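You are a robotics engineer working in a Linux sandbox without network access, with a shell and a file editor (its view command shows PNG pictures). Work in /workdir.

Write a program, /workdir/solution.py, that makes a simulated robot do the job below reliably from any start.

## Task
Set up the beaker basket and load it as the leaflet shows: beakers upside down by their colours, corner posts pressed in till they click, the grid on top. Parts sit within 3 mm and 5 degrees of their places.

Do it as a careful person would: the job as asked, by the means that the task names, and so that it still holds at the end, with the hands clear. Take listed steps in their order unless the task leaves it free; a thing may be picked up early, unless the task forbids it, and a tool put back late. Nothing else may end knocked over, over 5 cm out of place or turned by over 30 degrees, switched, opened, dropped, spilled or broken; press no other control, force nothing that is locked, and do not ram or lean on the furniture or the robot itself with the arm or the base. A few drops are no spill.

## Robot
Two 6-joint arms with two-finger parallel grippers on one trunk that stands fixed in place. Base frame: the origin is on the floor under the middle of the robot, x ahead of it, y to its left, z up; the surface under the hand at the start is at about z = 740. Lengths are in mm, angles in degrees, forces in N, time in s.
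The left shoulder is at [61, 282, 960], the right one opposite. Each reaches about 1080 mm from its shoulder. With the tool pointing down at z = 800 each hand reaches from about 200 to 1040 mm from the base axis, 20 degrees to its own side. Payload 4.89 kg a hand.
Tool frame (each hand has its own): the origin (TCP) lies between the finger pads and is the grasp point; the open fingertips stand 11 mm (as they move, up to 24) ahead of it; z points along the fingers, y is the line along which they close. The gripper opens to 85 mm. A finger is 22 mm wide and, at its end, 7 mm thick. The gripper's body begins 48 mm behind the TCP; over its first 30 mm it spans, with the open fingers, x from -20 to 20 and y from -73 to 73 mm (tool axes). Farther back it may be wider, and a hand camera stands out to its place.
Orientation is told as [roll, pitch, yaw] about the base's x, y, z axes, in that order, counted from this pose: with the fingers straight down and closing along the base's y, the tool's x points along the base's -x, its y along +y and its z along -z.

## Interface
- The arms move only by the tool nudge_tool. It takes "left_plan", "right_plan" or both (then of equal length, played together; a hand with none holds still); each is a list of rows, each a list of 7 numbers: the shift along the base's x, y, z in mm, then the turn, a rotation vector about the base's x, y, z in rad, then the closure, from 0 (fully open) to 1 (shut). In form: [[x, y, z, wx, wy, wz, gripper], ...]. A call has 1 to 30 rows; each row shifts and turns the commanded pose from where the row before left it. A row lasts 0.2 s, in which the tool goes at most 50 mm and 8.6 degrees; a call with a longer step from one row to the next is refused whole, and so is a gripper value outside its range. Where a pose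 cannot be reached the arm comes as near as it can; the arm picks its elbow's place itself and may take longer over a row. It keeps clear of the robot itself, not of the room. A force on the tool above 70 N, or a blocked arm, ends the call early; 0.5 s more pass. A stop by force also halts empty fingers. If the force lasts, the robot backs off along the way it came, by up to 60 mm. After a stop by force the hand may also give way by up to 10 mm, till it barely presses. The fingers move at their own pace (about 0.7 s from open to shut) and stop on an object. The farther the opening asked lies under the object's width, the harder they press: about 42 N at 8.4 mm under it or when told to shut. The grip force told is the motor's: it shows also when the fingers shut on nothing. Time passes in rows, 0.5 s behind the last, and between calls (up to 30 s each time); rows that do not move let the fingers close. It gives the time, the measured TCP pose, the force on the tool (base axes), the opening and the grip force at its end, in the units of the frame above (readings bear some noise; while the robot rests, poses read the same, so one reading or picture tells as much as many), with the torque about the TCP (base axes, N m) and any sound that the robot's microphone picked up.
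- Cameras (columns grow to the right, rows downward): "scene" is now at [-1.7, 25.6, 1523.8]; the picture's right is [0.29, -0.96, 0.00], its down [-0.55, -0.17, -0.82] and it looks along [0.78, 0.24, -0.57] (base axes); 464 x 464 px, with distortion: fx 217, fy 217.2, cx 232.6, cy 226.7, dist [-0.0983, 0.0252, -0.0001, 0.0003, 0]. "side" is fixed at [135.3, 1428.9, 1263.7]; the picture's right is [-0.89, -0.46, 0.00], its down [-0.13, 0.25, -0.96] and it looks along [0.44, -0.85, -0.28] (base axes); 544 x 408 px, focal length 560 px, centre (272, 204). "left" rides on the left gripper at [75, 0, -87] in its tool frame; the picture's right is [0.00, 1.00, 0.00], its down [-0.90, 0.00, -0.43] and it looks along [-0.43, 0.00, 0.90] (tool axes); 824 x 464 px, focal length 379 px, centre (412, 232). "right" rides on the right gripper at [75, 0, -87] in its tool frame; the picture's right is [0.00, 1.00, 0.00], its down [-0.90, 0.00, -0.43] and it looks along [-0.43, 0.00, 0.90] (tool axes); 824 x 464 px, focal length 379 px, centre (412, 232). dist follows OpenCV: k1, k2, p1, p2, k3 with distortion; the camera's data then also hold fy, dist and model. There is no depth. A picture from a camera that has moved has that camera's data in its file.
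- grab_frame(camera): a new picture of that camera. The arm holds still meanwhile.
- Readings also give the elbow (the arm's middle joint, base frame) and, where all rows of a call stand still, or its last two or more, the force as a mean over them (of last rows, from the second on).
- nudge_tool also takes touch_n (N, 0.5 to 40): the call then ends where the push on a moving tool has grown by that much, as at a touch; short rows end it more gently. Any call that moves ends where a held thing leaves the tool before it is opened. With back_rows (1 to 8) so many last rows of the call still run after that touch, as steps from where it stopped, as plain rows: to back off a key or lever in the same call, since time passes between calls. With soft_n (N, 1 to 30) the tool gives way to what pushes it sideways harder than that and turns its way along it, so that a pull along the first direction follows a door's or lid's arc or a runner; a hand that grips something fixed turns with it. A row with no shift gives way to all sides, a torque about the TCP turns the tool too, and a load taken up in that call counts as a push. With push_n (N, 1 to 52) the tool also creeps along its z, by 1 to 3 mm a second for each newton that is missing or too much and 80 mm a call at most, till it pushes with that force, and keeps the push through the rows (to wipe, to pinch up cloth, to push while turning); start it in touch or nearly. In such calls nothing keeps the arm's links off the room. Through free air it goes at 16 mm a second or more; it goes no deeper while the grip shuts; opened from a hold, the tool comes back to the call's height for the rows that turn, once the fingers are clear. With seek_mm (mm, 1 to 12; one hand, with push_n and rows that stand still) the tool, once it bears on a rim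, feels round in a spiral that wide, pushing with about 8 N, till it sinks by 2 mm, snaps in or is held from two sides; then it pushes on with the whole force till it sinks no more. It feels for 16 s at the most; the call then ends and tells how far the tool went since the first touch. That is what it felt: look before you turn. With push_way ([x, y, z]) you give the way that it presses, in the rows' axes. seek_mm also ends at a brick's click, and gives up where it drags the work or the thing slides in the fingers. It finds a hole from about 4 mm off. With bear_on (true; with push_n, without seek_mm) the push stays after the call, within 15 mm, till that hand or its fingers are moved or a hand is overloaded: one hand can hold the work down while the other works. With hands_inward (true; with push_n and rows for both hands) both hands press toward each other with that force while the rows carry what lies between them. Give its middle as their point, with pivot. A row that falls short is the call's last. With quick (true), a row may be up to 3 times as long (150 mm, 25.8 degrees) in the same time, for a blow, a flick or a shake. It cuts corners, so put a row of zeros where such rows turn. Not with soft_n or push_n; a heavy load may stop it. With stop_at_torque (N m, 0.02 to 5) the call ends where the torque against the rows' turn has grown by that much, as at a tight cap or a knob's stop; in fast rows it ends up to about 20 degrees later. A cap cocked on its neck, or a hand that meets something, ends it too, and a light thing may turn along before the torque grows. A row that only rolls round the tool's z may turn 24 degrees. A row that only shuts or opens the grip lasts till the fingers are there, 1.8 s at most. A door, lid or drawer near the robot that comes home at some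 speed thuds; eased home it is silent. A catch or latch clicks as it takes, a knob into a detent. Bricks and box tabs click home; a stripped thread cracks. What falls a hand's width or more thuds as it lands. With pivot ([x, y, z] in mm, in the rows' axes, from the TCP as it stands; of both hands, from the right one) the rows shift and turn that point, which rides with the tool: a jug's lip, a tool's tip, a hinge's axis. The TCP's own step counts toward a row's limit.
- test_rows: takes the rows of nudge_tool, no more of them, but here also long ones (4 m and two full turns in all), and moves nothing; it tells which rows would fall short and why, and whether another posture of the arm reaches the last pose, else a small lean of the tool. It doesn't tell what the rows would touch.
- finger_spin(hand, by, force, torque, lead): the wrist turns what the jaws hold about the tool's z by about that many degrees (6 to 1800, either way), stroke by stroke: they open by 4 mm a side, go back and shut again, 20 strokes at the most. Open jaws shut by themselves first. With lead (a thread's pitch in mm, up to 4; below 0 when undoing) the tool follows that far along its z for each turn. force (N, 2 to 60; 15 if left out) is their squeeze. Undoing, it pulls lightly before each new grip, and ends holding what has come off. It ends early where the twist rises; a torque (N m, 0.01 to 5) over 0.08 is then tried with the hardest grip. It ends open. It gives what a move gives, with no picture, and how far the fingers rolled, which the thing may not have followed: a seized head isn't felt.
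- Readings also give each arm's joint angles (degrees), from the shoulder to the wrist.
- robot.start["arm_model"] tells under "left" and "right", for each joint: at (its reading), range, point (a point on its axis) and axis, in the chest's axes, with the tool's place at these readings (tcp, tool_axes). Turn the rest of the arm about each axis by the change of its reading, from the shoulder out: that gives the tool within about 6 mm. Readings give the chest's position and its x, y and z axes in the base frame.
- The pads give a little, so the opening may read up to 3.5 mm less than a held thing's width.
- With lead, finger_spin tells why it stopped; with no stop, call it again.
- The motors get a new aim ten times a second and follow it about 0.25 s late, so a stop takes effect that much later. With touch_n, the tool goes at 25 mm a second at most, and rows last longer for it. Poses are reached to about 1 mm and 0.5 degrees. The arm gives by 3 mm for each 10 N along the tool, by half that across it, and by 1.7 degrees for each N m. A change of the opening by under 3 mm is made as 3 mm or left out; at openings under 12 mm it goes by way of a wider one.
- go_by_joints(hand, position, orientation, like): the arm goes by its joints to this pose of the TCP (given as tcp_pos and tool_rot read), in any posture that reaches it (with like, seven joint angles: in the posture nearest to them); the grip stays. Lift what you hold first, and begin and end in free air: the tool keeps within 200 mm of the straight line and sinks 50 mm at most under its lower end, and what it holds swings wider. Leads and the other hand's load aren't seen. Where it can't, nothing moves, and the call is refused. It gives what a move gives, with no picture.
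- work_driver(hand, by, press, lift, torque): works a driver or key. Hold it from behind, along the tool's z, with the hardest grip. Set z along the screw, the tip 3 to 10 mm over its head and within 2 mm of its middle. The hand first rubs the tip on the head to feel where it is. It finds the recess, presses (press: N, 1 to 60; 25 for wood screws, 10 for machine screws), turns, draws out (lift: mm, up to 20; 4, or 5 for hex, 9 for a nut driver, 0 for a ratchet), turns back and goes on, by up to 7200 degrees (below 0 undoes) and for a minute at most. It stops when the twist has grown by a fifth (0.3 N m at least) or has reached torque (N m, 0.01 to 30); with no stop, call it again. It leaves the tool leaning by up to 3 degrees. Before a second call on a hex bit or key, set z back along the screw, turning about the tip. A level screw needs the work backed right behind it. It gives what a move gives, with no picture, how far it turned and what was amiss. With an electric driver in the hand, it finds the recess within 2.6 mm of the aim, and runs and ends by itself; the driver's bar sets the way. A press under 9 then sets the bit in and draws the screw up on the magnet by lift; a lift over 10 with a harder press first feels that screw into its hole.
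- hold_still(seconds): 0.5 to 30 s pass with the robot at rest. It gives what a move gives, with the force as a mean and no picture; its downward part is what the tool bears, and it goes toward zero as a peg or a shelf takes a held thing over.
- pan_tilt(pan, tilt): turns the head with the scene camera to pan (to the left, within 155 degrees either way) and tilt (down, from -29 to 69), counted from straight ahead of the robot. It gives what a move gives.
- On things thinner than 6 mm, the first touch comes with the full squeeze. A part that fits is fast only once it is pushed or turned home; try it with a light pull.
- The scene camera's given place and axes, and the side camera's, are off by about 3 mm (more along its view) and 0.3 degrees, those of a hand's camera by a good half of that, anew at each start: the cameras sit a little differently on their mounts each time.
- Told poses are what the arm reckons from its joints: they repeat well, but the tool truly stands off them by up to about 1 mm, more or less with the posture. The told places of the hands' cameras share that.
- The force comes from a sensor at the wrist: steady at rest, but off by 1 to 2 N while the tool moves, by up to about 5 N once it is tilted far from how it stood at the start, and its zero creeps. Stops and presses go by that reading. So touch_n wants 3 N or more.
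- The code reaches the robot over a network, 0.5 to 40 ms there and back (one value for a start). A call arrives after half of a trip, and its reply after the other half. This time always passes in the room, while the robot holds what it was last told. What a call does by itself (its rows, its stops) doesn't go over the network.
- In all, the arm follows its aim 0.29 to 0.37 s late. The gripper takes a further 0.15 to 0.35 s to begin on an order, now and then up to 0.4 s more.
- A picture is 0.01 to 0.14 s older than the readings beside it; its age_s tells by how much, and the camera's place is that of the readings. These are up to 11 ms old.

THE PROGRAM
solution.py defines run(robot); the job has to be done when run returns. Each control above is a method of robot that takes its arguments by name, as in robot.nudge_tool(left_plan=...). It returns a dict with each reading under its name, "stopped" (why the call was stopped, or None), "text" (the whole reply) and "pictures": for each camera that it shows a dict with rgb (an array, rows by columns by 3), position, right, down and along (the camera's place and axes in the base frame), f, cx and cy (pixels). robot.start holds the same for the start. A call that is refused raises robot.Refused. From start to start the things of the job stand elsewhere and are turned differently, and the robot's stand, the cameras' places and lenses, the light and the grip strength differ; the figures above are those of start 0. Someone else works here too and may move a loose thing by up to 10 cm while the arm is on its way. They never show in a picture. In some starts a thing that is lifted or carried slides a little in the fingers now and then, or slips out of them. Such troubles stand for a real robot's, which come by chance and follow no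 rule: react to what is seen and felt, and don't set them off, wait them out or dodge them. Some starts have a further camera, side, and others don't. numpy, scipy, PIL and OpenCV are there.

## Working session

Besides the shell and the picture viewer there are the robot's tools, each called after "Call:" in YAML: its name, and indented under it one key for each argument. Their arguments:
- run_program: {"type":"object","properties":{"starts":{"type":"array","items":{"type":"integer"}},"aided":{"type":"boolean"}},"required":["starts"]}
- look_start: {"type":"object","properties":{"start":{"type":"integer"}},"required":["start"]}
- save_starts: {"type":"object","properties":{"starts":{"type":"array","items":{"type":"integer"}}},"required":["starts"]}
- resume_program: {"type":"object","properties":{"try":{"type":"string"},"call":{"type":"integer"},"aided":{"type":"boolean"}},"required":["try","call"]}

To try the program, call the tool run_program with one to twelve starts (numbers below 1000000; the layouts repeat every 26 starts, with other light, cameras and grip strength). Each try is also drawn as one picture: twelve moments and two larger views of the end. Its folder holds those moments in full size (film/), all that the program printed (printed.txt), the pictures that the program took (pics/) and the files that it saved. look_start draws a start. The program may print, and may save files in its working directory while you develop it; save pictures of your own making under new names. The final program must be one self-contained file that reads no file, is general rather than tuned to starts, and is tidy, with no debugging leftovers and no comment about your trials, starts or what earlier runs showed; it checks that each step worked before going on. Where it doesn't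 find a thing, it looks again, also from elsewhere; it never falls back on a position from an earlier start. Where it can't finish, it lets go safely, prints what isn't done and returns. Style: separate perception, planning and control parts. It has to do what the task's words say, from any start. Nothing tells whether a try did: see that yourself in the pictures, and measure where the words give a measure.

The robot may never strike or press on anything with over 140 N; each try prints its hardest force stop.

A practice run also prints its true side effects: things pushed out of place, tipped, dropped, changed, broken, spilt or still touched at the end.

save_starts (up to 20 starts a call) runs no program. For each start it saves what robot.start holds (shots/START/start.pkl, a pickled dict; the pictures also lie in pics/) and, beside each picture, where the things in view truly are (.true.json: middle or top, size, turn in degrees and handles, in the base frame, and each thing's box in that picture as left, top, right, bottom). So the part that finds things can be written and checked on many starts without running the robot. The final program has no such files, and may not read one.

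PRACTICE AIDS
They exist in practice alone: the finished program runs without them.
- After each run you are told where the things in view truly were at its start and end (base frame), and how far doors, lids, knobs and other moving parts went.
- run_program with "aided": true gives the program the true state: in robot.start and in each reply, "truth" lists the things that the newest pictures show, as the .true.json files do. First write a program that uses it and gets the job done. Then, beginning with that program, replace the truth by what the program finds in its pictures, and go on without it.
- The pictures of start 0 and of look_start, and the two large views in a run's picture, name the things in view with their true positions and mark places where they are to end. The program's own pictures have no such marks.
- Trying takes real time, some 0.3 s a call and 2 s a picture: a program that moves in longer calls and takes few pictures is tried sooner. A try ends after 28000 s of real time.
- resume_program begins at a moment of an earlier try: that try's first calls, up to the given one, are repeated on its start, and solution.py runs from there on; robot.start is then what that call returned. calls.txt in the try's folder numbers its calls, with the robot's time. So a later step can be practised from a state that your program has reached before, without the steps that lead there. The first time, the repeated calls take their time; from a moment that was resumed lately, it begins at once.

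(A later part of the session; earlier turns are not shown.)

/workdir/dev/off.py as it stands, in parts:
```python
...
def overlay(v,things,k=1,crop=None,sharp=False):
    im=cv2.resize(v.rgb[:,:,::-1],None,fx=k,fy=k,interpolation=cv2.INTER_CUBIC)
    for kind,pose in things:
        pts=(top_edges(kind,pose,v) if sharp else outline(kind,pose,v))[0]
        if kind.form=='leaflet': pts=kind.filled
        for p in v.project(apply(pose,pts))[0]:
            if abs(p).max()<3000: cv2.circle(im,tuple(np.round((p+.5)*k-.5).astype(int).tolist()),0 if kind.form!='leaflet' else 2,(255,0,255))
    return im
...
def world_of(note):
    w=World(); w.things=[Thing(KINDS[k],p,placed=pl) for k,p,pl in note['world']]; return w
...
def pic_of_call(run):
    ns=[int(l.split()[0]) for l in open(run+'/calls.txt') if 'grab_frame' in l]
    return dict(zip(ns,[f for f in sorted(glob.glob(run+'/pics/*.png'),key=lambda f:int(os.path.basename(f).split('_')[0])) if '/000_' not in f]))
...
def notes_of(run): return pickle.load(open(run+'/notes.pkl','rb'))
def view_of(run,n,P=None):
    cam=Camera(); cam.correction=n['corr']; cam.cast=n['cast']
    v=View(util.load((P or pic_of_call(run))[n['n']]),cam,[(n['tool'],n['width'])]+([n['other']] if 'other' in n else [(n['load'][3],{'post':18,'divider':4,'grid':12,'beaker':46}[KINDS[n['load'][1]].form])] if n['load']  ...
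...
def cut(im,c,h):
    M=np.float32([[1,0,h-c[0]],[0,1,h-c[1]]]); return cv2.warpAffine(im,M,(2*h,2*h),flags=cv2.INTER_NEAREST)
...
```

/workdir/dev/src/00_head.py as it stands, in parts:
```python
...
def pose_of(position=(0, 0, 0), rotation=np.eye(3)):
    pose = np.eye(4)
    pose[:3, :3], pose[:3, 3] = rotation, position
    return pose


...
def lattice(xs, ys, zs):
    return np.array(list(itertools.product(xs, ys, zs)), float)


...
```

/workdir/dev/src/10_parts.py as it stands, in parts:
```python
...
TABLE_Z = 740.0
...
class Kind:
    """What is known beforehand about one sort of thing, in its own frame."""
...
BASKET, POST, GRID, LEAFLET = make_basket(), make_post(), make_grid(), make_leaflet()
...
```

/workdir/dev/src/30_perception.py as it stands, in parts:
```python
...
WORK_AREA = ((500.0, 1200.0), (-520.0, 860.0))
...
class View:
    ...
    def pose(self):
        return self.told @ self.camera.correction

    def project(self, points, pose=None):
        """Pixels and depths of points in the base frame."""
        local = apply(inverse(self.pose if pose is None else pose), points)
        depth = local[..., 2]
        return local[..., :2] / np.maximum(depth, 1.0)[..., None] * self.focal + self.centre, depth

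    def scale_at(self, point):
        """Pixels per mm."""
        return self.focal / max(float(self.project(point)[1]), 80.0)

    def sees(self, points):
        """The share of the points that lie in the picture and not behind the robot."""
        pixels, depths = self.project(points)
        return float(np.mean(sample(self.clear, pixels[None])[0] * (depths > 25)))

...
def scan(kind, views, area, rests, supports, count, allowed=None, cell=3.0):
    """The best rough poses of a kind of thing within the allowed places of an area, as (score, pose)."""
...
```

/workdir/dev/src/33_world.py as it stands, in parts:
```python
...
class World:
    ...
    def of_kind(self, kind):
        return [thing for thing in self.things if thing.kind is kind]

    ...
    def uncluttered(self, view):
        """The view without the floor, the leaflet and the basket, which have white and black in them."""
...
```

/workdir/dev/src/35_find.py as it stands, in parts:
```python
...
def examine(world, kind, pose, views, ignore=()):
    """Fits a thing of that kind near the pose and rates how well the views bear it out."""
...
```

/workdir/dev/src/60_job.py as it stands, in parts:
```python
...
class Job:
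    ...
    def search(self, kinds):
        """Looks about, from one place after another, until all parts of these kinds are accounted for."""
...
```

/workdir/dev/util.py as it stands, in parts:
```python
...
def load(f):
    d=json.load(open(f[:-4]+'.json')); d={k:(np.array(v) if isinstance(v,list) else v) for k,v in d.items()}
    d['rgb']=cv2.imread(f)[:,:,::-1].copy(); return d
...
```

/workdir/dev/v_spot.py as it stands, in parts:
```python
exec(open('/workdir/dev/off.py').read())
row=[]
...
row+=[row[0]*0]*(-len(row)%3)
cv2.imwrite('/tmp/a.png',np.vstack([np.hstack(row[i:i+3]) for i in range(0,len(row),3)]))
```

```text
truly, at the end (base frame, mm): beaker basket middle [812.0, 151.0, 772.0], turned -90.0 degrees; long divider middle [812.0, 151.0, 776.0], turned 90.0 degrees; short divider middle [812.0, 189.0, 776.0], turned 180.0 degrees; short divider middle [812.0, 113.0, 776.0], turned 0.0 degrees; juice beaker middle [850.0, 227.0, 790.0], turned -100.0 degrees; juice beaker middle [774.0, 151.0, 790.0], turned -64.0 degrees; juice beaker middle [774.0, 227.0, 790.0], turned -135.0 degrees; juice beaker middle [774.0, 75.0, 790.0], turned 92.0 degrees; juice beaker middle [849.0, 151.0, 790.0], turned -103.0 degrees; juice beaker middle [850.0, 75.0, 790.0], turned -71.0 degrees; hold-down grid middle [812.0, 150.0, 852.0], turned 90.0 degrees; corner post middle [727.0, 28.0, 822.0], turned -130.0 degrees; corner post middle [897.0, 274.0, 822.0], turned -178.0 degrees; corner post middle [727.0, 274.0, 822.0], turned 13.0 degrees; corner post middle [897.0, 28.0, 822.0], turned -166.0 degrees; beaker basket grid board middle [763.0, 455.0, 752.0], turned -91.0 degrees
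                                                                                                                                                                                                                                                                                                                                                                                                                                                                                                                                                                                                                                                                                                                                                                                                                                                                                                                                                                                                                                                                                                                                                                                                                                                                                                                                                                                                                                                                                                                                                                                                                                                                                                                                                                                                                                                                                                                                                                                                                                                                                                                                                                                                                                                                                                                                                                                                                                                                                                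                                                                                            cpu 691

start 57: the program ran to its end; ended at 1589 s after 676 calls; force stops 0; side effects: none; picture: runs/013_start57/film.png
truly, at the start (base frame, mm): beaker basket middle [762.0, 198.0, 772.0], turned -6.0 degrees; long divider middle [691.0, 541.0, 776.0], turned -85.0 degrees; short divider middle [632.0, 536.0, 776.0], turned -85.0 degrees; short divider middle [633.0, -94.0, 776.0], turned -95.0 degrees; juice beaker middle [884.0, -115.0, 790.0], turned -95.0 degrees; juice beaker middle [803.0, 10.0, 790.0], turned -161.0 degrees; juice beaker middle [769.0, -229.0, 790.0], turned 61.0 degrees; juice beaker middle [906.0, -209.0, 790.0], turned -37.0 degrees; juice beaker middle [792.0, -107.0, 790.0], turned -95.0 degrees; juice beaker middle [891.0, -23.0, 790.0], turned -95.0 degrees; hold-down grid middle [832.0, 553.0, 770.0], turned -85.0 degrees; corner post middle [671.0, -7.0, 757.0], turned -7.0 degrees; corner post middle [670.0, -78.0, 757.0], turned 68.0 degrees; corner post middle [658.0, -142.0, 757.0], turned 5.0 degrees; corner post middle [656.0, -211.0, 757.0], turned -76.0 degrees; beaker basket beaker board middle [767.0, -105.0, 752.0], turned -95.0 degrees
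truly, at the end (base frame, mm): beaker basket middle [763.0, 197.0, 772.0], turned -6.0 degrees; long divider middle [763.0, 197.0, 776.0], turned 174.0 degrees; short divider middle [725.0, 200.0, 776.0], turned 84.0 degrees; short divider middle [800.0, 193.0, 776.0], turned -96.0 degrees; juice beaker middle [835.0, 152.0, 790.0], turned -65.0 degrees; juice beaker middle [768.0, 235.0, 790.0], turned -106.0 degrees; juice beaker middle [684.0, 167.0, 790.0], turned 90.0 degrees; juice beaker middle [692.0, 243.0, 790.0], turned -11.0 degrees; juice beaker middle [760.0, 159.0, 790.0], turned -72.0 degrees; juice beaker middle [842.0, 227.0, 790.0], turned -26.0 degrees; hold-down grid middle [832.0, 553.0, 770.0], turned -85.0 degrees; corner post middle [632.0, 125.0, 822.0], turned 1.0 degrees; corner post middle [877.0, 100.0, 822.0], turned -159.0 degrees; corner post middle [661.0, -143.0, 757.0], turned -24.0 degrees; corner post middle [649.0, 294.0, 822.0], turned -1.0 degrees; beaker basket grid board middle [766.0, 548.0, 752.0], turned -85.0 degrees
                                                                                                                                                                                                                                                                                                                                                                                                                                                                                                                                                                                                                                                                                                                                                                                                                                                                                                                                                                                                                                                                                                                                                                                                                                                                                                                                                                   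                                                                                                                                                                                                                                                                                                                                                                                                                                                                                                                                                                                                                                                                                                                                                                                                                                                                                                                                                                                                                                                                                                                                                                                                                         cpu 394

start 58: the program ran to its end; ended at 1270 s after 555 calls; force stops 0; side effects: none; picture: runs/013_start58/film.png
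truly, at the start (base frame, mm): beaker basket middle [816.0, 161.0, 772.0], turned -85.0 degrees; long divider middle [701.0, 472.0, 776.0], turned -91.0 degrees; short divider middle [641.0, 473.0, 776.0], turned -91.0 degrees; short divider middle [635.0, -145.0, 776.0], turned -90.0 degrees; juice beaker middle [917.0, -152.0, 790.0], turned 166.0 degrees; juice beaker middle [795.0, -53.0, 790.0], turned -90.0 degrees; juice beaker middle [778.0, -274.0, 790.0], turned 94.0 degrees; juice beaker middle [919.0, -249.0, 790.0], turned 170.0 degrees; juice beaker middle [795.0, -145.0, 790.0], turned -90.0 degrees; juice beaker middle [887.0, -53.0, 790.0], turned -90.0 degrees; hold-down grid middle [842.0, 469.0, 770.0], turned -91.0 degrees; corner post middle [628.0, -17.0, 757.0], turned -159.0 degrees; corner post middle [722.0, -95.0, 757.0], turned -1.0 degrees; corner post middle [680.0, -120.0, 757.0], turned 14.0 degrees; corner post middle [640.0, -252.0, 757.0], turned 74.0 degrees; beaker basket beaker board middle [770.0, -145.0, 752.0], turned -90.0 degrees
truly, at the end (base frame, mm): beaker basket middle [815.0, 160.0, 772.0], turned -84.0 degrees; long divider middle [815.0, 159.0, 776.0], turned 96.0 degrees; short divider middle [812.0, 197.0, 776.0], turned -174.0 degrees; short divider middle [818.0, 122.0, 776.0], turned 6.0 degrees; juice beaker middle [785.0, 79.0, 790.0], turned -153.0 degrees; juice beaker middle [778.0, 156.0, 790.0], turned -59.0 degrees; juice beaker middle [845.0, 239.0, 790.0], turned 104.0 degrees; juice beaker middle [770.0, 231.0, 790.0], turned -145.0 degrees; juice beaker middle [853.0, 164.0, 790.0], turned -94.0 degrees; juice beaker middle [861.0, 88.0, 790.0], turned -55.0 degrees; hold-down grid middle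 [816.0, 160.0, 852.0], turned 96.0 degrees; corner post middle [743.0, 29.0, 822.0], turned -141.0 degrees; corner post middle [888.0, 291.0, 822.0], turned 93.0 degrees; corner post middle [718.0, 274.0, 822.0], turned -20.0 degrees; corner post middle [912.0, 46.0, 822.0], turned -174.0 degrees; beaker basket grid board middle [776.0, 470.0, 752.0], turned -91.0 degrees
                                                                                                                                                                                                                                                                                                                                                                                                                                                                                                                                                                                                                                                                                                                                                                                                                                                                                                                                                                                                                                                                                                                                                                                                                                                                                                                                                                                                                                                                                                                                                                                                                                                                                                                                                                                                                                                                                                                                                                                                                                                                                                        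                                                                                                                                                                                                                                                                                                                                                                                                                                                                                    cpu 248

start 59: the program ran to its end; ended at 1193 s after 489 calls; force stops 0; side effects: none; picture: runs/013_start59/film.png
truly, at the start (base frame, mm): beaker basket middle [801.0, 103.0, 772.0], turned -89.0 degrees; long divider middle [698.0, 408.0, 776.0], turned -91.0 degrees; short divider middle [638.0, 408.0, 776.0], turned -91.0 degrees; short divider middle [635.0, -195.0, 776.0], turned -90.0 degrees; juice beaker middle [887.0, -195.0, 790.0], turned -90.0 degrees; juice beaker middle [795.0, -103.0, 790.0], turned -90.0 degrees; juice beaker middle [784.0, -348.0, 788.0], turned 55.0 degrees; juice beaker middle [984.0, -279.0, 782.0], turned 112.0 degrees; juice beaker middle [795.0, -195.0, 790.0], turned -90.0 degrees; juice beaker middle [887.0, -103.0, 790.0], turned -90.0 degrees; hold-down grid middle [839.0, 407.0, 770.0], turned -91.0 degrees; corner post middle [678.0, -62.0, 757.0], turned -17.0 degrees; corner post middle [692.0, -131.0, 757.0], turned -105.0 degrees; corner post middle [733.0, -223.0, 757.0], turned -33.0 degrees; corner post middle [646.0, -356.0, 750.0], turned 47.0 degrees; beaker basket grid board middle [773.0, 407.0, 752.0], turned -91.0 degrees
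truly, at the end (base frame, mm): beaker basket middle [801.0, 103.0, 772.0], turned -89.0 degrees; long divider middle [801.0, 104.0, 776.0], turned 91.0 degrees; short divider middle [800.0, 142.0, 776.0], turned -179.0 degrees; short divider middle [803.0, 65.0, 776.0], turned 1.0 degrees; juice beaker middle [841.0, 28.0, 790.0], turned -52.0 degrees; juice beaker middle [839.0, 104.0, 790.0], turned -107.0 degrees; juice beaker middle [837.0, 180.0, 790.0], turned -166.0 degrees; juice beaker middle [765.0, 26.0, 790.0], turned 163.0 degrees; juice beaker middle [763.0, 103.0, 790.0], turned -53.0 degrees; juice beaker middle [761.0, 179.0, 790.0], turned -53.0 degrees; hold-down grid middle [801.0, 104.0, 852.0], turned 91.0 degrees; corner post middle [713.0, 224.0, 822.0], turned 12.0 degrees; corner post middle [719.0, -21.0, 822.0], turned -60.0 degrees; corner post middle [883.0, 228.0, 822.0], turned 169.0 degrees; corner post middle [889.0, -18.0, 822.0], turned -104.0 degrees; beaker basket grid board middle [773.0, 407.0, 752.0], turned -91.0 degrees
                                                                                                                                                                                                                                                                                                                                                                                                                                                                                                                                                                                                                                                                                                                                                                                                                                                                                                                                                                                                                                                                                                                                                                                                                                                                                                                                                                    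                                                                                                                                                                                                                                                                                                                                                                                                                                                                                                                                                                                                                                                                                                                                                                                                                                                                                                                                                                                                                                                                                                                                                                                                                        cpu 297

start 60: the program ran to its end; ended at 550 s after 266 calls; force stops 0; side effects: none; picture: runs/013_start60/film.png
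truly, at the start (base frame, mm): beaker basket middle [838.0, 207.0, 772.0], turned -90.0 degrees; long divider middle [744.0, 520.0, 776.0], turned -95.0 degrees; short divider middle [684.0, 525.0, 776.0], turned -95.0 degrees; short divider middle [685.0, -95.0, 776.0], turned -90.0 degrees; juice beaker middle [942.0, -116.0, 790.0], turned 95.0 degrees; juice beaker middle [808.0, -9.0, 790.0], turned 6.0 degrees; juice beaker middle [853.0, -232.0, 790.0], turned -164.0 degrees; juice beaker middle [1002.0, -215.0, 787.0], turned -153.0 degrees; juice beaker middle [845.0, -95.0, 790.0], turned -90.0 degrees; juice beaker middle [955.0, 13.0, 790.0], turned 15.0 degrees; hold-down grid middle [885.0, 508.0, 770.0], turned -95.0 degrees; corner post middle [738.0, -5.0, 757.0], turned 26.0 degrees; corner post middle [726.0, -47.0, 757.0], turned 16.0 degrees; corner post middle [715.0, -100.0, 757.0], turned 21.0 degrees; corner post middle [706.0, -270.0, 749.0], turned 92.0 degrees; beaker basket beaker board middle [820.0, -95.0, 752.0], turned -90.0 degrees
truly, at the end (base frame, mm): beaker basket middle [838.0, 207.0, 772.0], turned -90.0 degrees; long divider middle [794.0, 489.0, 765.0], turned -118.0 degrees; short divider middle [684.0, 525.0, 776.0], turned -95.0 degrees; short divider middle [685.0, -95.0, 776.0], turned -90.0 degrees; juice beaker middle [942.0, -116.0, 790.0], turned 95.0 degrees; juice beaker middle [808.0, -9.0, 790.0], turned 6.0 degrees; juice beaker middle [853.0, -232.0, 790.0], turned -164.0 degrees; juice beaker middle [1002.0, -215.0, 787.0], turned -153.0 degrees; juice beaker middle [845.0, -95.0, 790.0], turned -90.0 degrees; juice beaker middle [955.0, 13.0, 790.0], turned 15.0 degrees; hold-down grid middle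 [885.0, 508.0, 770.0], turned -95.0 degrees; corner post middle [738.0, -5.0, 757.0], turned 26.0 degrees; corner post middle [726.0, -47.0, 757.0], turned 16.0 degrees; corner post middle [715.0, -100.0, 757.0], turned 21.0 degrees; corner post middle [706.0, -270.0, 749.0], turned 92.0 degrees
                                                                                                                                                                                                                                                                                                                                                                                                                                                                                                                                                                                                                                                                                                                                                                                                                                                                                                                                                                                                                                                                                                                                                                                                                                                                                                                                                                                                                                                                                                                                                                                                                                                                                                                                                                                                                                                                                                                                                                                                                                                                                                                                                                                      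                                                                                                                                                                                                                                                                                                                                                                                                      cpu 113

start 61: the program ran to its end; ended at 1148 s after 490 calls; force stops 0; side effects: none; picture: runs/013_start61/film.png
truly, at the start (base frame, mm): beaker basket middle [771.0, 172.0, 772.0], turned -87.0 degrees; long divider middle [695.0, 478.0, 776.0], turned -85.0 degrees; short divider middle [635.0, 473.0, 776.0], turned -85.0 degrees; short divider middle [636.0, -161.0, 776.0], turned -85.0 degrees; juice beaker middle [887.0, -141.0, 790.0], turned -85.0 degrees; juice beaker middle [778.0, -35.0, 790.0], turned -26.0 degrees; juice beaker middle [775.0, -271.0, 790.0], turned 58.0 degrees; juice beaker middle [894.0, -233.0, 790.0], turned -85.0 degrees; juice beaker middle [795.0, -148.0, 790.0], turned -85.0 degrees; juice beaker middle [872.0, -21.0, 790.0], turned 113.0 degrees; hold-down grid middle [835.0, 491.0, 770.0], turned -85.0 degrees; corner post middle [681.0, 11.0, 749.0], turned -46.0 degrees; corner post middle [667.0, -110.0, 757.0], turned -19.0 degrees; corner post middle [723.0, -148.0, 757.0], turned 63.0 degrees; corner post middle [622.0, -266.0, 757.0], turned 97.0 degrees; beaker basket beaker board middle [770.0, -150.0, 752.0], turned -85.0 degrees
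truly, at the end (base frame, mm): beaker basket middle [772.0, 171.0, 772.0], turned -87.0 degrees; long divider middle [772.0, 171.0, 776.0], turned 93.0 degrees; short divider middle [771.0, 208.0, 776.0], turned -177.0 degrees; short divider middle [774.0, 132.0, 776.0], turned 3.0 degrees; juice beaker middle [730.0, 244.0, 790.0], turned -42.0 degrees; juice beaker middle [810.0, 172.0, 790.0], turned -44.0 degrees; juice beaker middle [738.0, 92.0, 790.0], turned 104.0 degrees; juice beaker middle [814.0, 96.0, 790.0], turned -41.0 degrees; juice beaker middle [734.0, 168.0, 790.0], turned -43.0 degrees; juice beaker middle [807.0, 248.0, 790.0], turned -169.0 degrees; hold-down grid middle [772.0, 170.0, 852.0], turned 93.0 degrees; corner post middle [863.0, 52.0, 822.0], turned -8.0 degrees; corner post middle [851.0, 298.0, 822.0], turned 83.0 degrees; corner post middle [681.0, 290.0, 822.0], turned 47.0 degrees; corner post middle [693.0, 44.0, 822.0], turned -26.0 degrees; beaker basket grid board middle [770.0, 485.0, 752.0], turned -85.0 degrees
                                                                                                                                                                                                                                                                                                                                                                                                                                                                                                                                                                                                                                                                                                                                                                                                                                                                                                                                                                                                                                                                                                                                                                                                                                                                                                                                                                         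                                                                                                                                                                                                                                                                                                                                                                                                                                                                                                                                                                                                                                                                                                                                                                                                                                                                                                                                                                                                                                                                                                                                                                                                                   cpu 236

start 62: the program ran to its end; ended at 1319 s after 594 calls; force stops 0; side effects: none; picture: runs/013_start62/film.png
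truly, at the start (base frame, mm): beaker basket middle [869.0, 306.0, 772.0], turned -90.0 degrees; long divider middle [741.0, 620.0, 776.0], turned -90.0 degrees; short divider middle [681.0, 620.0, 776.0], turned -90.0 degrees; short divider middle [687.0, 14.0, 776.0], turned -93.0 degrees; juice beaker middle [938.0, 2.0, 790.0], turned -93.0 degrees; juice beaker middle [846.0, 121.0, 790.0], turned -171.0 degrees; juice beaker middle [832.0, -149.0, 788.0], turned 124.0 degrees; juice beaker middle [934.0, -90.0, 790.0], turned -93.0 degrees; juice beaker middle [847.0, 6.0, 790.0], turned -93.0 degrees; juice beaker middle [961.0, 95.0, 790.0], turned 93.0 degrees; hold-down grid middle [883.0, 647.0, 770.0], turned 98.0 degrees; corner post middle [725.0, 133.0, 757.0], turned 94.0 degrees; corner post middle [766.0, 2.0, 757.0], turned -84.0 degrees; corner post middle [756.0, -49.0, 757.0], turned 76.0 degrees; corner post middle [695.0, -150.0, 750.0], turned 40.0 degrees; beaker basket beaker board middle [822.0, 7.0, 752.0], turned -93.0 degrees
truly, at the end (base frame, mm): beaker basket middle [869.0, 307.0, 772.0], turned -90.0 degrees; long divider middle [869.0, 308.0, 776.0], turned -90.0 degrees; short divider middle [868.0, 346.0, 776.0], turned 180.0 degrees; short divider middle [869.0, 270.0, 776.0], turned 0.0 degrees; juice beaker middle [907.0, 231.0, 790.0], turned -122.0 degrees; juice beaker middle [831.0, 308.0, 790.0], turned -158.0 degrees; juice beaker middle [831.0, 384.0, 790.0], turned -154.0 degrees; juice beaker middle [908.0, 384.0, 790.0], turned -15.0 degrees; juice beaker middle [907.0, 307.0, 790.0], turned -80.0 degrees; juice beaker middle [831.0, 232.0, 790.0], turned 53.0 degrees; hold-down grid middle [883.0, 647.0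, 770.0], turned 98.0 degrees; corner post middle [955.0, 430.0, 822.0], turned 142.0 degrees; corner post middle [785.0, 431.0, 822.0], turned 48.0 degrees; corner post middle [756.0, -49.0, 757.0], turned 76.0 degrees; corner post middle [953.0, 184.0, 822.0], turned -96.0 degrees
                                                                                                                                                                                                                                                                                                                                                                                                                                                                                                                                                                                                                                                                                                                                                                                                                                                                                                                                                                                                                                                                                                                                                                                                                                                                                                                                                                                                                                                                                                                                                                                                                                                                                                                                                                                                                                                                                                                                                                                                                                                                                                                                                                                                    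                                                                                                                                                                                                                                                                                                                                                                                        cpu 245

start 63: the program ran to its end; ended at 1159 s after 530 calls; force stops 0; side effects: none; picture: runs/013_start63/film.png
truly, at the start (base frame, mm): beaker basket middle [747.0, 323.0, 772.0], turned -154.0 degrees; long divider middle [686.0, 651.0, 776.0], turned -95.0 degrees; short divider middle [626.0, 656.0, 776.0], turned -95.0 degrees; short divider middle [635.0, 5.0, 776.0], turned -90.0 degrees; juice beaker middle [887.0, 5.0, 790.0], turned -90.0 degrees; juice beaker middle [777.0, 103.0, 790.0], turned -112.0 degrees; juice beaker middle [779.0, -152.0, 788.0], turned -99.0 degrees; juice beaker middle [903.0, -90.0, 790.0], turned -178.0 degrees; juice beaker middle [795.0, 5.0, 790.0], turned -90.0 degrees; juice beaker middle [887.0, 97.0, 790.0], turned -90.0 degrees; hold-down grid middle [826.0, 639.0, 770.0], turned -95.0 degrees; corner post middle [674.0, 97.0, 757.0], turned -17.0 degrees; corner post middle [671.0, 53.0, 757.0], turned -33.0 degrees; corner post middle [742.0, 23.0, 757.0], turned -62.0 degrees; corner post middle [565.0, -146.0, 749.0], turned -120.0 degrees; beaker basket beaker board middle [770.0, 5.0, 752.0], turned -90.0 degrees
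truly, at the end (base frame, mm): beaker basket middle [747.0, 323.0, 772.0], turned -155.0 degrees; long divider middle [747.0, 323.0, 776.0], turned -155.0 degrees; short divider middle [782.0, 339.0, 776.0], turned 115.0 degrees; short divider middle [712.0, 307.0, 776.0], turned -65.0 degrees; juice beaker middle [833.0, 321.0, 790.0], turned -82.0 degrees; juice beaker middle [764.0, 288.0, 790.0], turned -127.0 degrees; juice beaker middle [662.0, 324.0, 790.0], turned -117.0 degrees; juice beaker middle [695.0, 255.0, 790.0], turned -119.0 degrees; juice beaker middle [731.0, 357.0, 790.0], turned -89.0 degrees; juice beaker middle [800.0, 389.0, 790.0], turned -84.0 degrees; hold-down grid middle [747.0, 322.0, 852.0], turned -155.0 degrees; corner post middle [895.0, 298.0, 822.0], turned 169.0 degrees; corner post middle [822.0, 452.0, 822.0], turned -157.0 degrees; corner post middle [600.0, 347.0, 822.0], turned 55.0 degrees; corner post middle [672.0, 193.0, 822.0], turned -91.0 degrees; beaker basket grid board middle [761.0, 644.0, 752.0], turned -95.0 degrees
                                                                                                                                                                                                                                                                                                                                                                                                                                                                                                                                                                                                                                                                                                                                                                                                                                                                                                                                                                                                                                                                                                                                                                                                                                                                                                                                                          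                                                                                                                                                                                                                                                                                                                                                                                                                                                                                                                                                                                                                                                                                                                                                                                                                                                                                                                                                                                                                                                                                                                                                                                                                                  cpu 218

start 64: the program ran to its end; ended at 1666 s after 658 calls; force stops 0; side effects: none; picture: runs/013_start64/film.png
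truly, at the start (base frame, mm): beaker basket middle [838.0, 221.0, 772.0], turned -177.0 degrees; long divider middle [736.0, 489.0, 776.0], turned -86.0 degrees; short divider middle [676.0, 485.0, 776.0], turned -86.0 degrees; short divider middle [684.0, -69.0, 776.0], turned -95.0 degrees; juice beaker middle [961.0, -94.0, 790.0], turned 13.0 degrees; juice beaker middle [851.0, 9.0, 790.0], turned -95.0 degrees; juice beaker middle [812.0, -219.0, 790.0], turned -153.0 degrees; juice beaker middle [951.0, -207.0, 790.0], turned -52.0 degrees; juice beaker middle [843.0, -83.0, 790.0], turned -95.0 degrees; juice beaker middle [952.0, 38.0, 790.0], turned -81.0 degrees; hold-down grid middle [876.0, 499.0, 770.0], turned -86.0 degrees; corner post middle [791.0, 26.0, 757.0], turned -51.0 degrees; corner post middle [794.0, -81.0, 757.0], turned 7.0 degrees; corner post middle [766.0, -118.0, 757.0], turned -20.0 degrees; corner post middle [747.0, -236.0, 750.0], turned 150.0 degrees; beaker basket beaker board middle [818.0, -81.0, 752.0], turned -95.0 degrees
truly, at the end (base frame, mm): beaker basket middle [838.0, 222.0, 772.0], turned -177.0 degrees; long divider middle [838.0, 222.0, 776.0], turned -177.0 degrees; short divider middle [800.0, 221.0, 776.0], turned 93.0 degrees; short divider middle [875.0, 223.0, 776.0], turned -87.0 degrees; juice beaker middle [760.0, 257.0, 790.0], turned 51.0 degrees; juice beaker middle [840.0, 183.0, 790.0], turned -30.0 degrees; juice beaker middle [912.0, 264.0, 790.0], turned -75.0 degrees; juice beaker middle [764.0, 180.0, 790.0], turned -8.0 degrees; juice beaker middle [836.0, 260.0, 790.0], turned -11.0 degrees; juice beaker middle [916.0, 188.0, 790.0], turned -20.0 degrees; hold-down grid middle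 [839.0, 222.0, 852.0], turned -177.0 degrees; corner post middle [956.0, 313.0, 822.0], turned 169.0 degrees; corner post middle [710.0, 300.0, 822.0], turned -156.0 degrees; corner post middle [719.0, 131.0, 822.0], turned -72.0 degrees; corner post middle [965.0, 143.0, 822.0], turned 115.0 degrees
                                                                                                                                                                                                                                                                                                                                                                                                                                                                                                                                                                                                                                                                                                                                                                                                                                                                                                                                                                                                                                                                                                                                                                                                                                                                                                                                                                                                                                                                                                                                                                                                                                                                                                                                                                                                                                                                                                                                                                                                                                                                                                                                                                                 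                                                                                                                                                                                                                                                                                                                                                                                                           cpu 430

start 65: the program ran to its end; ended at 1293 s after 553 calls; force stops 0; side effects: none; picture: runs/013_start65/film.png
truly, at the start (base frame, mm): beaker basket middle [781.0, 111.0, 772.0], turned -90.0 degrees; long divider middle [699.0, 425.0, 776.0], turned -87.0 degrees; short divider middle [639.0, 423.0, 776.0], turned -87.0 degrees; short divider middle [635.0, -195.0, 776.0], turned -90.0 degrees; juice beaker middle [887.0, -195.0, 790.0], turned -90.0 degrees; juice beaker middle [773.0, -85.0, 790.0], turned -36.0 degrees; juice beaker middle [795.0, -287.0, 790.0], turned -90.0 degrees; juice beaker middle [1031.0, -238.0, 782.0], turned 129.0 degrees; juice beaker middle [795.0, -195.0, 790.0], turned -90.0 degrees; juice beaker middle [887.0, -103.0, 790.0], turned -90.0 degrees; hold-down grid middle [840.0, 432.0, 770.0], turned -87.0 degrees; corner post middle [683.0, -93.0, 757.0], turned 2.0 degrees; corner post middle [710.0, -195.0, 757.0], turned 57.0 degrees; corner post middle [677.0, -236.0, 757.0], turned 35.0 degrees; corner post middle [737.0, -326.0, 757.0], turned 2.0 degrees; beaker basket beaker board middle [770.0, -195.0, 752.0], turned -90.0 degrees
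truly, at the end (base frame, mm): beaker basket middle [782.0, 110.0, 772.0], turned -90.0 degrees; long divider middle [782.0, 109.0, 776.0], turned 90.0 degrees; short divider middle [783.0, 147.0, 776.0], turned 180.0 degrees; short divider middle [782.0, 71.0, 776.0], turned 0.0 degrees; juice beaker middle [745.0, 185.0, 790.0], turned -48.0 degrees; juice beaker middle [820.0, 109.0, 790.0], turned -5.0 degrees; juice beaker middle [744.0, 34.0, 790.0], turned -37.0 degrees; juice beaker middle [821.0, 185.0, 790.0], turned 170.0 degrees; juice beaker middle [744.0, 110.0, 790.0], turned -51.0 degrees; juice beaker middle [820.0, 34.0, 790.0], turned -51.0 degrees; hold-down grid middle [783.0, 109.0, 852.0], turned 90.0 degrees; corner post middle [868.0, 232.0, 822.0], turned 83.0 degrees; corner post middle [696.0, -13.0, 822.0], turned -28.0 degrees; corner post middle [698.0, 233.0, 822.0], turned -156.0 degrees; corner post middle [866.0, -14.0, 822.0], turned -132.0 degrees; beaker basket grid board middle [774.0, 429.0, 752.0], turned -87.0 degrees
                                                                                                                                                                                                                                                                                                                                                                                                                                                                                                                                                                                                                                                                                                                                                                                                                                                                                                                                                                                                                                                                                                                                                                                                                                                                                                                                                                       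                                                                                                                                                                                                                                                                                                                                                                                                                                                                                                                                                                                                                                                                                                                                                                                                                                                                                                                                                                                                                                                                                                                                                                                                                     cpu 283
```

```bash
cd /workdir && cat > dev/rep.py <<'EOF'
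import sys,pickle,glob,re,itertools,numpy as np
def judge(T):
    b=[t for t in T if t['name']=='beaker basket']
    if not b: return 'no basket in view'
    b=b[0]; a=np.radians(b['yaw']); R=np.array([[np.cos(a),np.sin(a),0],[-np.sin(a),np.cos(a),0],[0,0,1]])
    S={'long divider':[(0,0,4)],'short divider':[(-38,0,4),(38,0,4)],'juice beaker':[(x,y,18) for x in(-76,0,76) for y in(-38,38)],'corner post':[(x,y,50) for x in(-123,123) for y in(-85,85)],'hold-down grid':[(0,0,80.5)]}
    o=[]
    for k,ps in S.items():
        L=[R@(np.array(t['centre'])-b['centre']) for t in T if t['name']==k]
        o.append('%s %.1f'%(k.split()[0][:5],max(min([np.linalg.norm(l-p) for l in L]+[999]) for p in ps)))
    return ' '.join(o)
for run in sorted(glob.glob('/workdir/runs/%s*'%sys.argv[1]),key=lambda r:int(r.split('start')[1])):
    L=open(run+'/printed.txt').read().split('\n')
    try: N=pickle.load(open(run+'/notes.pkl','rb')); j=judge(N[-2]['truth'])
    except Exception as e: j=''
    print('==',run[-12:],j,'|',[l for l in L if l.startswith(('Not done','The basket'))])
    if len(sys.argv)>2: continue
    keep=[re.sub(r'\s+',' ',l)[:150] for l in L if re.search(r"Trouble|Traceback|Error|misplaced True|NONE|lower False|there False|locate \w+ False|thud|stopped(?!.*touch)|slid [1-9]|could not",l)]
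    out=[];seen={}
    for l in keep:
        k=re.sub(r'[-\d. ]+',' ',l); seen[k]=seen.get(k,0)+1
        if seen[k]<=2: out.append((k,l))
    for k,l in out: print('   ',l,'x%d'%seen[k] if seen[k]>2 else '')
EOF
python3 dev/rep.py 013
```

```text
== /013_start54 long 1.0 short 1.1 juice 0.9 corne 1.6 hold- 0.5 | ['The basket is set up and loaded.']
    354 is_still_there False d0.0 corner post q0.00 (true-est -9.2 78.9 0.1 y0.0 t-0.0) 
    359 locate right False corner post q0.00 (true-est -9.2 78.9 0.1 y0.0 t-0.0) 
    374 measure_hold 2 corner post slid 1.1 1.3 q0.99 (true-est -0.4 1.3 -0.9 y0.0 t-1.4) 
== /013_start55 long 1.0 short 0.0 juice 1.0 corne 170.0 hold- 317.9 | ['Not done: corner post, hold-down grid.']
    203 measure_hold 2 red beaker slid 1.8 0.6 q1.04 (true-est -0.1 -0.6 0.8 y0.0 t0.3) 
    273 is_still_there False d1.7 corner post q0.44 (true-est -1.7 0.8 1.0 y0.0 t-0.0) 
    284 locate left False corner post q0.48 (true-est -0.3 -0.1 1.0 y0.0 t-0.0) 
    936 transfer NONE x16
    Trouble: no post was found that can be taken. x16
    1036 transfer NONE x16
    Trouble: no post was found that can be taken. x16
== /013_start56 long 0.0 short 0.0 juice 1.0 corne 0.0 hold- 1.1 | ['The basket is set up and loaded.']
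     # 52 ['stopped in row 4 (left hand): the held thing left the tool; the commanded pose is now the measured one'] 
    Trouble: the part slipped out of the fingers. 
    134 measure_hold 2 short divider slid 3.9 3.7 q0.33 (true-est -0.1 0.8 0.2 y0.4 t0.5) 
    221 is_still_there False d0.0 red beaker q0.00 (true-est -77.8 16.7 0.5 y0.0 t-0.0) 
    226 locate right False red beaker q0.00 (true-est -6.8 91.7 -0.5 y0.0 t-0.0) 
    Trouble: the corner post is not between the fingers. x10
    Trouble: the corner post is not between the fingers. x10
     # 588 ['stopped in row 22 (right hand): the held thing left the tool; the commanded pose is now the measured one'] 
    Trouble: the part slipped out of the fingers. 
== /013_start57 long 0.0 short 1.0 juice 1.0 corne 169.6 hold- 371.9 | ['Not done: corner post, hold-down grid.']
    63 misplaced True d3.2 a0.3 long divider q1.24 (true-est 2.4 -0.1 -0.2 y0.2 t-0.0) free q1.25 
    222 is_still_there False d0.0 red beaker q0.00 (true-est -90.0 3.9 -0.5 y0.0 t-0.0) 
    227 locate left False red beaker q0.00 (true-est -90.0 3.9 -0.5 y0.0 t-0.0) 
    334 transfer NONE x15
    Trouble: the corner post is not between the fingers. 
    Trouble: the corner post is not between the fingers. 
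    493 transfer NONE x15
    Trouble: no post was found that can be taken. x14
    Trouble: no post was found that can be taken. x14
== /013_start58 long 1.0 short 1.3 juice 1.5 corne 1.3 hold- 1.1 | ['The basket is set up and loaded.']
     # 53 ['stopped in row 5 (left hand): the held thing left the tool; the commanded pose is now the measured one'] 
    Trouble: the part slipped out of the fingers. x4
     # 78 ['stopped in row 4 (left hand): the held thing left the tool; the commanded pose is now the measured one'] 
    Trouble: the part slipped out of the fingers. x4
     # 387 ['stopped in row 4 (right hand): the held thing left the tool; the commanded pose is now the measured one'] 
     # 470 ['heard: thud', 'stopped in row 6 (left hand): the held thing left the tool; the commanded pose is now the measured one'] 
    501 measure_hold 2 corner post slid 1.7 0.1 q1.04 (true-est 0.0 0.4 -2.4 y0.0 t0.9) 
    541 measure_hold 2 hold-down grid slid 2.3 0.2 q0.94 (true-est -0.3 0.9 -0.9 y0.2 t-0.2) 
== /013_start59 long 1.0 short 1.3 juice 1.0 corne 1.0 hold- 1.1 | ['The basket is set up and loaded.']
    365 measure_hold 2 corner post slid 4.3 1.0 q0.12 (true-est 0.0 -1.9 -0.0 y0.0 t-0.1) 
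    417 measure_hold 2 corner post slid 4.4 0.2 q0.11 (true-est 1.2 -0.3 -0.2 y0.0 t-0.7) 
== /013_start60 long 285.6 short 319.6 juice 292.1 corne 388.2 hold- 315.6 | ['Not done: long divider, short divider, short divider, red beaker, red beaker, blue beaker, blue beaker, red beaker, red beaker, corner post, corner post, corner post, corner post, hold-down grid.']
     # 54 ['heard: thud', 'stopped in row 7 (left hand): the held thing left the tool; the commanded pose is now the measured one'] 
    Trouble: the part slipped out of the fingers. 
    69 transfer NONE x15
    Trouble: no divider was found that can be taken. x15
    83 transfer NONE x15
    Trouble: no divider was found that can be taken. x15
== /013_start61 long 0.0 short 1.4 juice 1.4 corne 0.7 hold- 1.1 | ['The basket is set up and loaded.']
    58 measure_hold 2 long divider slid 2.0 0.1 q1.08 (true-est 0.3 1.1 0.2 y-0.0 t-0.1) 
    180 measure_hold 2 red beaker slid 5.4 0.4 q0.73 (true-est 0.5 0.6 -1.2 y0.0 t-0.5) 
    224 measure_hold 2 red beaker slid 3.0 0.1 q0.74 (true-est -0.3 0.0 0.2 y0.0 t-0.3) 
    359 measure_hold 2 corner post slid 2.4 0.4 q0.61 (true-est 0.5 0.1 -0.6 y0.0 t-0.4) 
    410 measure_hold 2 corner post slid 1.9 2.2 q0.60 (true-est -0.5 0.8 -0.9 y0.0 t-0.3) 
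     # 444 ['stopped in row 4 (left hand): the held thing left the tool; the commanded pose is now the measured one'] 
    Trouble: the part slipped out of the fingers. 
== /013_start62 long 1.0 short 1.4 juice 1.4 corne 169.0 hold- 350.1 | ['Not done: corner post, hold-down grid.']
    149 is_still_there False d0.0 blue beaker q0.00 (true-est 7.7 60.8 -0.5 y0.0 t-0.0) 
    383 transfer NONE x16
    Trouble: no post was found that can be taken. x16
    397 transfer NONE x16
    Trouble: no post was found that can be taken. x16
== /013_start63 long 0.0 short 0.6 juice 1.7 corne 1.1 hold- 1.1 | ['The basket is set up and loaded.']
    107 measure_hold 2 short divider slid 2.0 0.4 q0.97 (true-est -0.8 0.4 -0.7 y0.1 t-0.6) 
== /013_start64 long 0.0 short 1.4 juice 1.1 corne 0.8 hold- 1.1 | ['The basket is set up and loaded.']
    173 is_still_there False d0.0 blue beaker q0.00 (true-est 31.0 -42.3 -0.5 y0.0 t-0.0) 
    284 measure_hold 2 corner post slid 1.5 0.5 q0.42 (true-est -0.4 -0.4 0.2 y0.0 t-0.3) 
    Trouble: the corner post is not between the fingers. x6
    Trouble: the corner post is not between the fingers. x6
    478 measure_hold 2 corner post slid 4.1 2.3 q0.09 (true-est -3.5 -0.1 -0.4 y0.0 t0.5) 
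== /013_start65 long 1.0 short 1.4 juice 1.4 corne 1.4 hold- 1.5 | ['The basket is set up and loaded.']
    58 measure_hold 2 long divider slid 1.7 0.4 q1.05 (true-est 0.1 1.1 -0.0 y0.3 t0.3) 
    86 measure_hold 2 short divider slid 3.0 3.8 q0.65 (true-est -0.4 -0.2 -0.1 y0.3 t0.2) 
     # 104 ['stopped in row 4 (left hand): the held thing left the tool; the commanded pose is now the measured one'] 
    Trouble: the part slipped out of the fingers. 
    Trouble: the corner post is not between the fingers. 
    361 measure_hold 2 corner post slid 5.4 0.9 q0.17 (true-est -0.7 0.3 0.2 y0.0 t-0.0) 
    383 lower False right [-0.2 0. 4.7] lean 36 (true-est 0.2 1.1 -3.7 y0.0 t-0.2) 
    389 lower False right [0.1 0.2 4.8] lean 36 (true-est 0.1 0.8 -3.9 y0.0 t0.7) 
    393 measure_hold 2 corner post slid 1.9 0.8 q0.50 (true-est 0.5 1.4 -2.0 y0.0 t0.0) 
```

```bash
cd /workdir && cat > dev/v_at.py <<'EOF'
exec(open('/workdir/dev/off.py').read())
# run:call_lo:call_hi:x:y:z[:halfwidth mm]  -> best views of that point
row=[]; per=int(os.environ.get('PER',3))
for arg in sys.argv[1:]:
    a=arg.split(':'); run='/workdir/runs/'+a[0]; lo,hi=int(a[1]),int(a[2]); p=np.array(a[3:6],float); hw=float(a[6]) if len(a)>6 else 60
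    P=pic_of_call(run); C=[]
    for n in notes_of(run)[:-1]:
        if lo<=n['n']<=hi:
            v=view_of(run,n,P)
            if v.sees(p+lattice((-hw/2,hw/2),(-hw/2,hw/2),(0,)))>0.7: C.append((v.scale_at(p),v,n))
    C=sorted(C,key=lambda c:-c[0])[:per]
    for s,v,n in C:
        k=min(6,220/(hw*s)); w=world_of(n)
        im=overlay(v,[(t.kind,t.pose) for t in w.things if t.kind.form not in('leaflet',)]+[(Kind('x','x','teal',t.kind.solids[1:],t.kind.filled,t.kind.empty,[]),t.pose) for t in w.boards if len(t.kind.solids)>1],k)
        im=cut(im,v.project(p)[0]*k,220); cv2.putText(im,'%s %d'%(a[0][-2:],v.n),(5,20),0,.6,(0,255,255),2); row.append(im)
row+=[row[0]*0]*(-len(row)%3)
cv2.imwrite('/tmp/a.png',np.vstack([np.hstack(row[i:i+3]) for i in range(0,len(row),3)]))
EOF
python3 dev/v_at.py 013_start55:900:936:687:-214:770 013_start57:480:493:661:-143:757 013_start62:370:383:756:-49:757 013_start60:55:69:794:489:765:160; for s in 56 57 64 65; do grep -B3 "not between" runs/013_start$s/printed.txt | head -4 | cut -c1-140; done
```

```text
310 locate right True corner post q0.94 (true-est -0.0 -0.1 0.3 y0.0 t0.0)
310 transfer RELAY [ 740.  -279.9  756.7] to [648.   66.2 768.7]
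313 is_still_there True d0.5 corner post q1.08 (true-est 0.4 0.2 0.3 y0.0 t0.0)
Trouble: the corner post is not between the fingers.
390 locate left True corner post q0.79 (true-est -0.5 0.5 0.3 y0.0 t0.0)
390 transfer RELAY [672.5 -76.5 756.7] to [ 731.  -151.4  776.7]
393 is_still_there True d1.5 corner post q0.81 (true-est -1.3 1.7 0.3 y0.0 t0.0)
Trouble: the corner post is not between the fingers.
305 locate right True corner post q0.89 (true-est -0.4 -0.5 0.2 y0.0 t-0.0)
305 transfer RELAY [794.4 -80.5 756.8] to [ 727.2 -272.   768.7]
308 is_still_there True d0.8 corner post q1.10 (true-est -0.1 0.3 0.2 y0.0 t-0.0)
Trouble: the corner post is not between the fingers.
323 locate left True corner post q0.77 (true-est -0.5 0.4 0.1 y0.0 t-0.0)
323 transfer RELAY [ 677.5 -236.4  756.9] to [ 786.4 -164.   776.7]
326 is_still_there True d0.5 corner post q0.65 (true-est -0.4 0.9 0.1 y0.0 t0.0)
Trouble: the corner post is not between the fingers.
```

View /tmp/a.png

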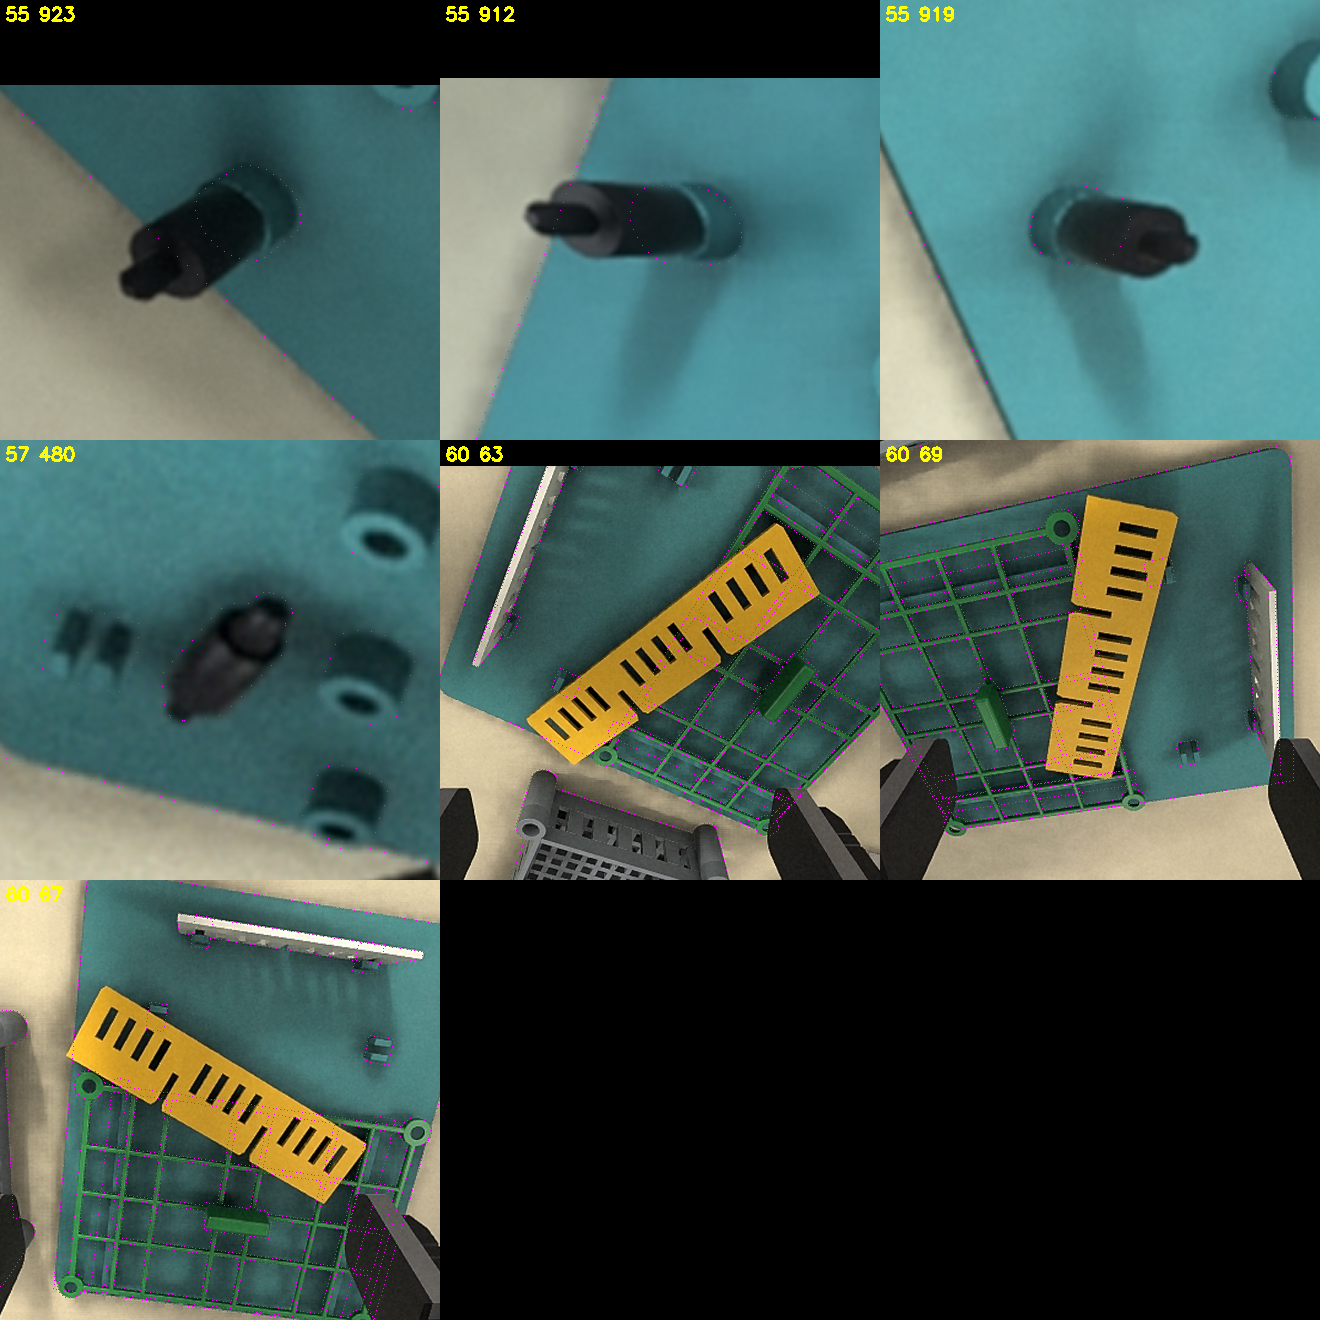

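```bash
cd /workdir && grep -v "track_basket\|misplaced False" runs/013_start55/printed.txt | sed -n '1p;38,66p' | cut -c1-150; cat > /tmp/t3.py <<'EOF'
exec(open('/workdir/dev/off.py').read())
run='/workdir/runs/013_start55'
P=pic_of_call(run); N=[n for n in notes_of(run)[:-1] if 895<=n['n']<=936]; V=[view_of(run,n,P) for n in N]; w=world_of(N[-1]); w.table=N[-1]['table']
print([n['n'] for n in N]); print([(t.middle,t.placed) for t in w.of_kind(POST)])
V=V[-9:]
U=[w.uncluttered(v) for v in V]
for s,p in scan(POST,U,WORK_AREA,POST.rests,(TABLE_Z+5,),10,w.is_open_table):
    e=examine(w,POST,p,U); print('%.2f'%s,p[:3,3],p[:3,2],'->',e.middle,e.pose[:3,2],'%.2f'%e.quality)
e=examine(w,POST,pose_of((687,-214,783)),U); print(e.middle,e.pose[:3,2],e.quality)
EOF
python3 /tmp/t3.py
```

```text
41 take_stock ba1.28 le0.82 gr1.63 be1.62 lo1.13 ho1.08 re1.04 re0.97 re0.90 re0.87 bl0.96 bl0.88 sh1.04 sh0.99 co1.22 co0.88 co0.86
270 locate left True corner post q0.50 (true-est -0.3 -0.1 1.0 y0.0 t-0.0)
273 is_still_there False d1.7 corner post q0.44 (true-est -1.7 0.8 1.0 y0.0 t-0.0)
284 locate left False corner post q0.48 (true-est -0.3 -0.1 1.0 y0.0 t-0.0)
313 look_around [ 761.6 -112.9  748. ] lacking ['corner post']
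322 look_around [770.6 513.9 748. ] lacking ['corner post']
330 look_around [835.3 208.  789. ] lacking ['corner post']
374 locate left True corner post q1.30 (true-est 0.4 -0.2 0.0 y0.0 t-0.0)
377 is_still_there True d0.2 corner post q1.32 (true-est 0.4 -0.0 0.0 y0.0 t-0.0)
386 measure_hold 2 corner post slid 0.0 0.0 q1.21 (true-est -0.2 -0.6 0.0 y0.0 t0.7)
388 lower True left [-0.3  0.5  1.6] lean 36 (true-est 0.0 -0.4 -0.7 y0.0 t0.7)
396 is_still_there True d0.6 corner post q1.03 (true-est -0.9 0.3 1.0 y0.0 t-0.0)
   # 399 ['heard: snap']
400 press 20 [916.8  85.5 867.3] F[-1.4, 0.6, 4.9] w8.0
431 look_around [ 761.6 -112.9  748. ] lacking ['corner post']
440 look_around [770.6 513.9 748. ] lacking ['corner post']
448 look_around [836.  208.3 789. ] lacking ['corner post']
488 transfer RELAY [ 735.6 -128.8  756.9] to [643.  159.3 769.9]
493 locate right True corner post q0.83 (true-est -0.2 0.3 0.0 y0.0 t0.0)
493 transfer RELAY [ 735.2 -128.3  757. ] to [643.  159.3 769.9]
496 is_still_there True d0.5 corner post q0.93 (true-est -0.4 -0.2 0.0 y0.0 t-0.0)
504 measure_hold 2 corner post slid 0.0 0.0 q0.93 (true-est -0.9 0.2 -0.5 y0.0 t0.0)
506 lower True right [0.1 0.2 0.2] lean 0 (true-est -0.1 -0.1 -0.2 y0.0 t0.0)
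537 look_around [ 761.6 -112.9  748. ] lacking ['corner post']
546 look_around [770.6 513.9 748. ] lacking ['corner post']
554 look_around [836.  208.3 789. ] lacking ['corner post']
598 locate left True corner post q1.24 (true-est -0.5 -0.3 0.0 y0.0 t0.0)
601 is_still_there True d0.2 corner post q1.31 (true-est -0.4 -0.5 0.0 y0.0 t-0.0)
609 measure_hold 2 corner post slid 0.0 0.0 q1.09 (true-est -0.2 -0.7 0.3 y0.0 t-0.2)
611 lower True left [ 0.1 -0.1  1. ] lean 45 (true-est 0.0 -0.4 -0.1 y0.0 t-0.2)
[896, 899, 901, 903, 905, 908, 910, 912, 914, 916, 919, 921, 923, 925, 928, 930, 932, 934, 936]
[(array([920.79,  82.45, 822.  ]), True), (array([752.27, 329.46, 822.  ]), True), (array([750.79,  83.46, 822.  ]), True)]
0.41 [ 689. -217.  782.] [0. 0. 1.] -> [ 687.29 -215.02  782.  ] [-0.  0.  1.] 0.49
0.32 [785. 332. 782.] [0. 0. 1.] -> [785. 332. 782.] [0. 0. 1.] 0.00
0.31 [800. 332. 782.] [0. 0. 1.] -> [800. 332. 782.] [0. 0. 1.] 0.00
0.26 [815. 329. 754.] [-0.98  0.21  0.  ] -> [814.76 320.67 749.  ] [-0.98  0.17 -0.  ] 0.00
0.15 [797.  83. 782.] [0. 0. 1.] -> [797.  83. 781.] [ 0. -0. -1.] 0.00
[ 687.3  -215.02  782.  ] [-0.  0.  1.] 0.4722391658431881
```

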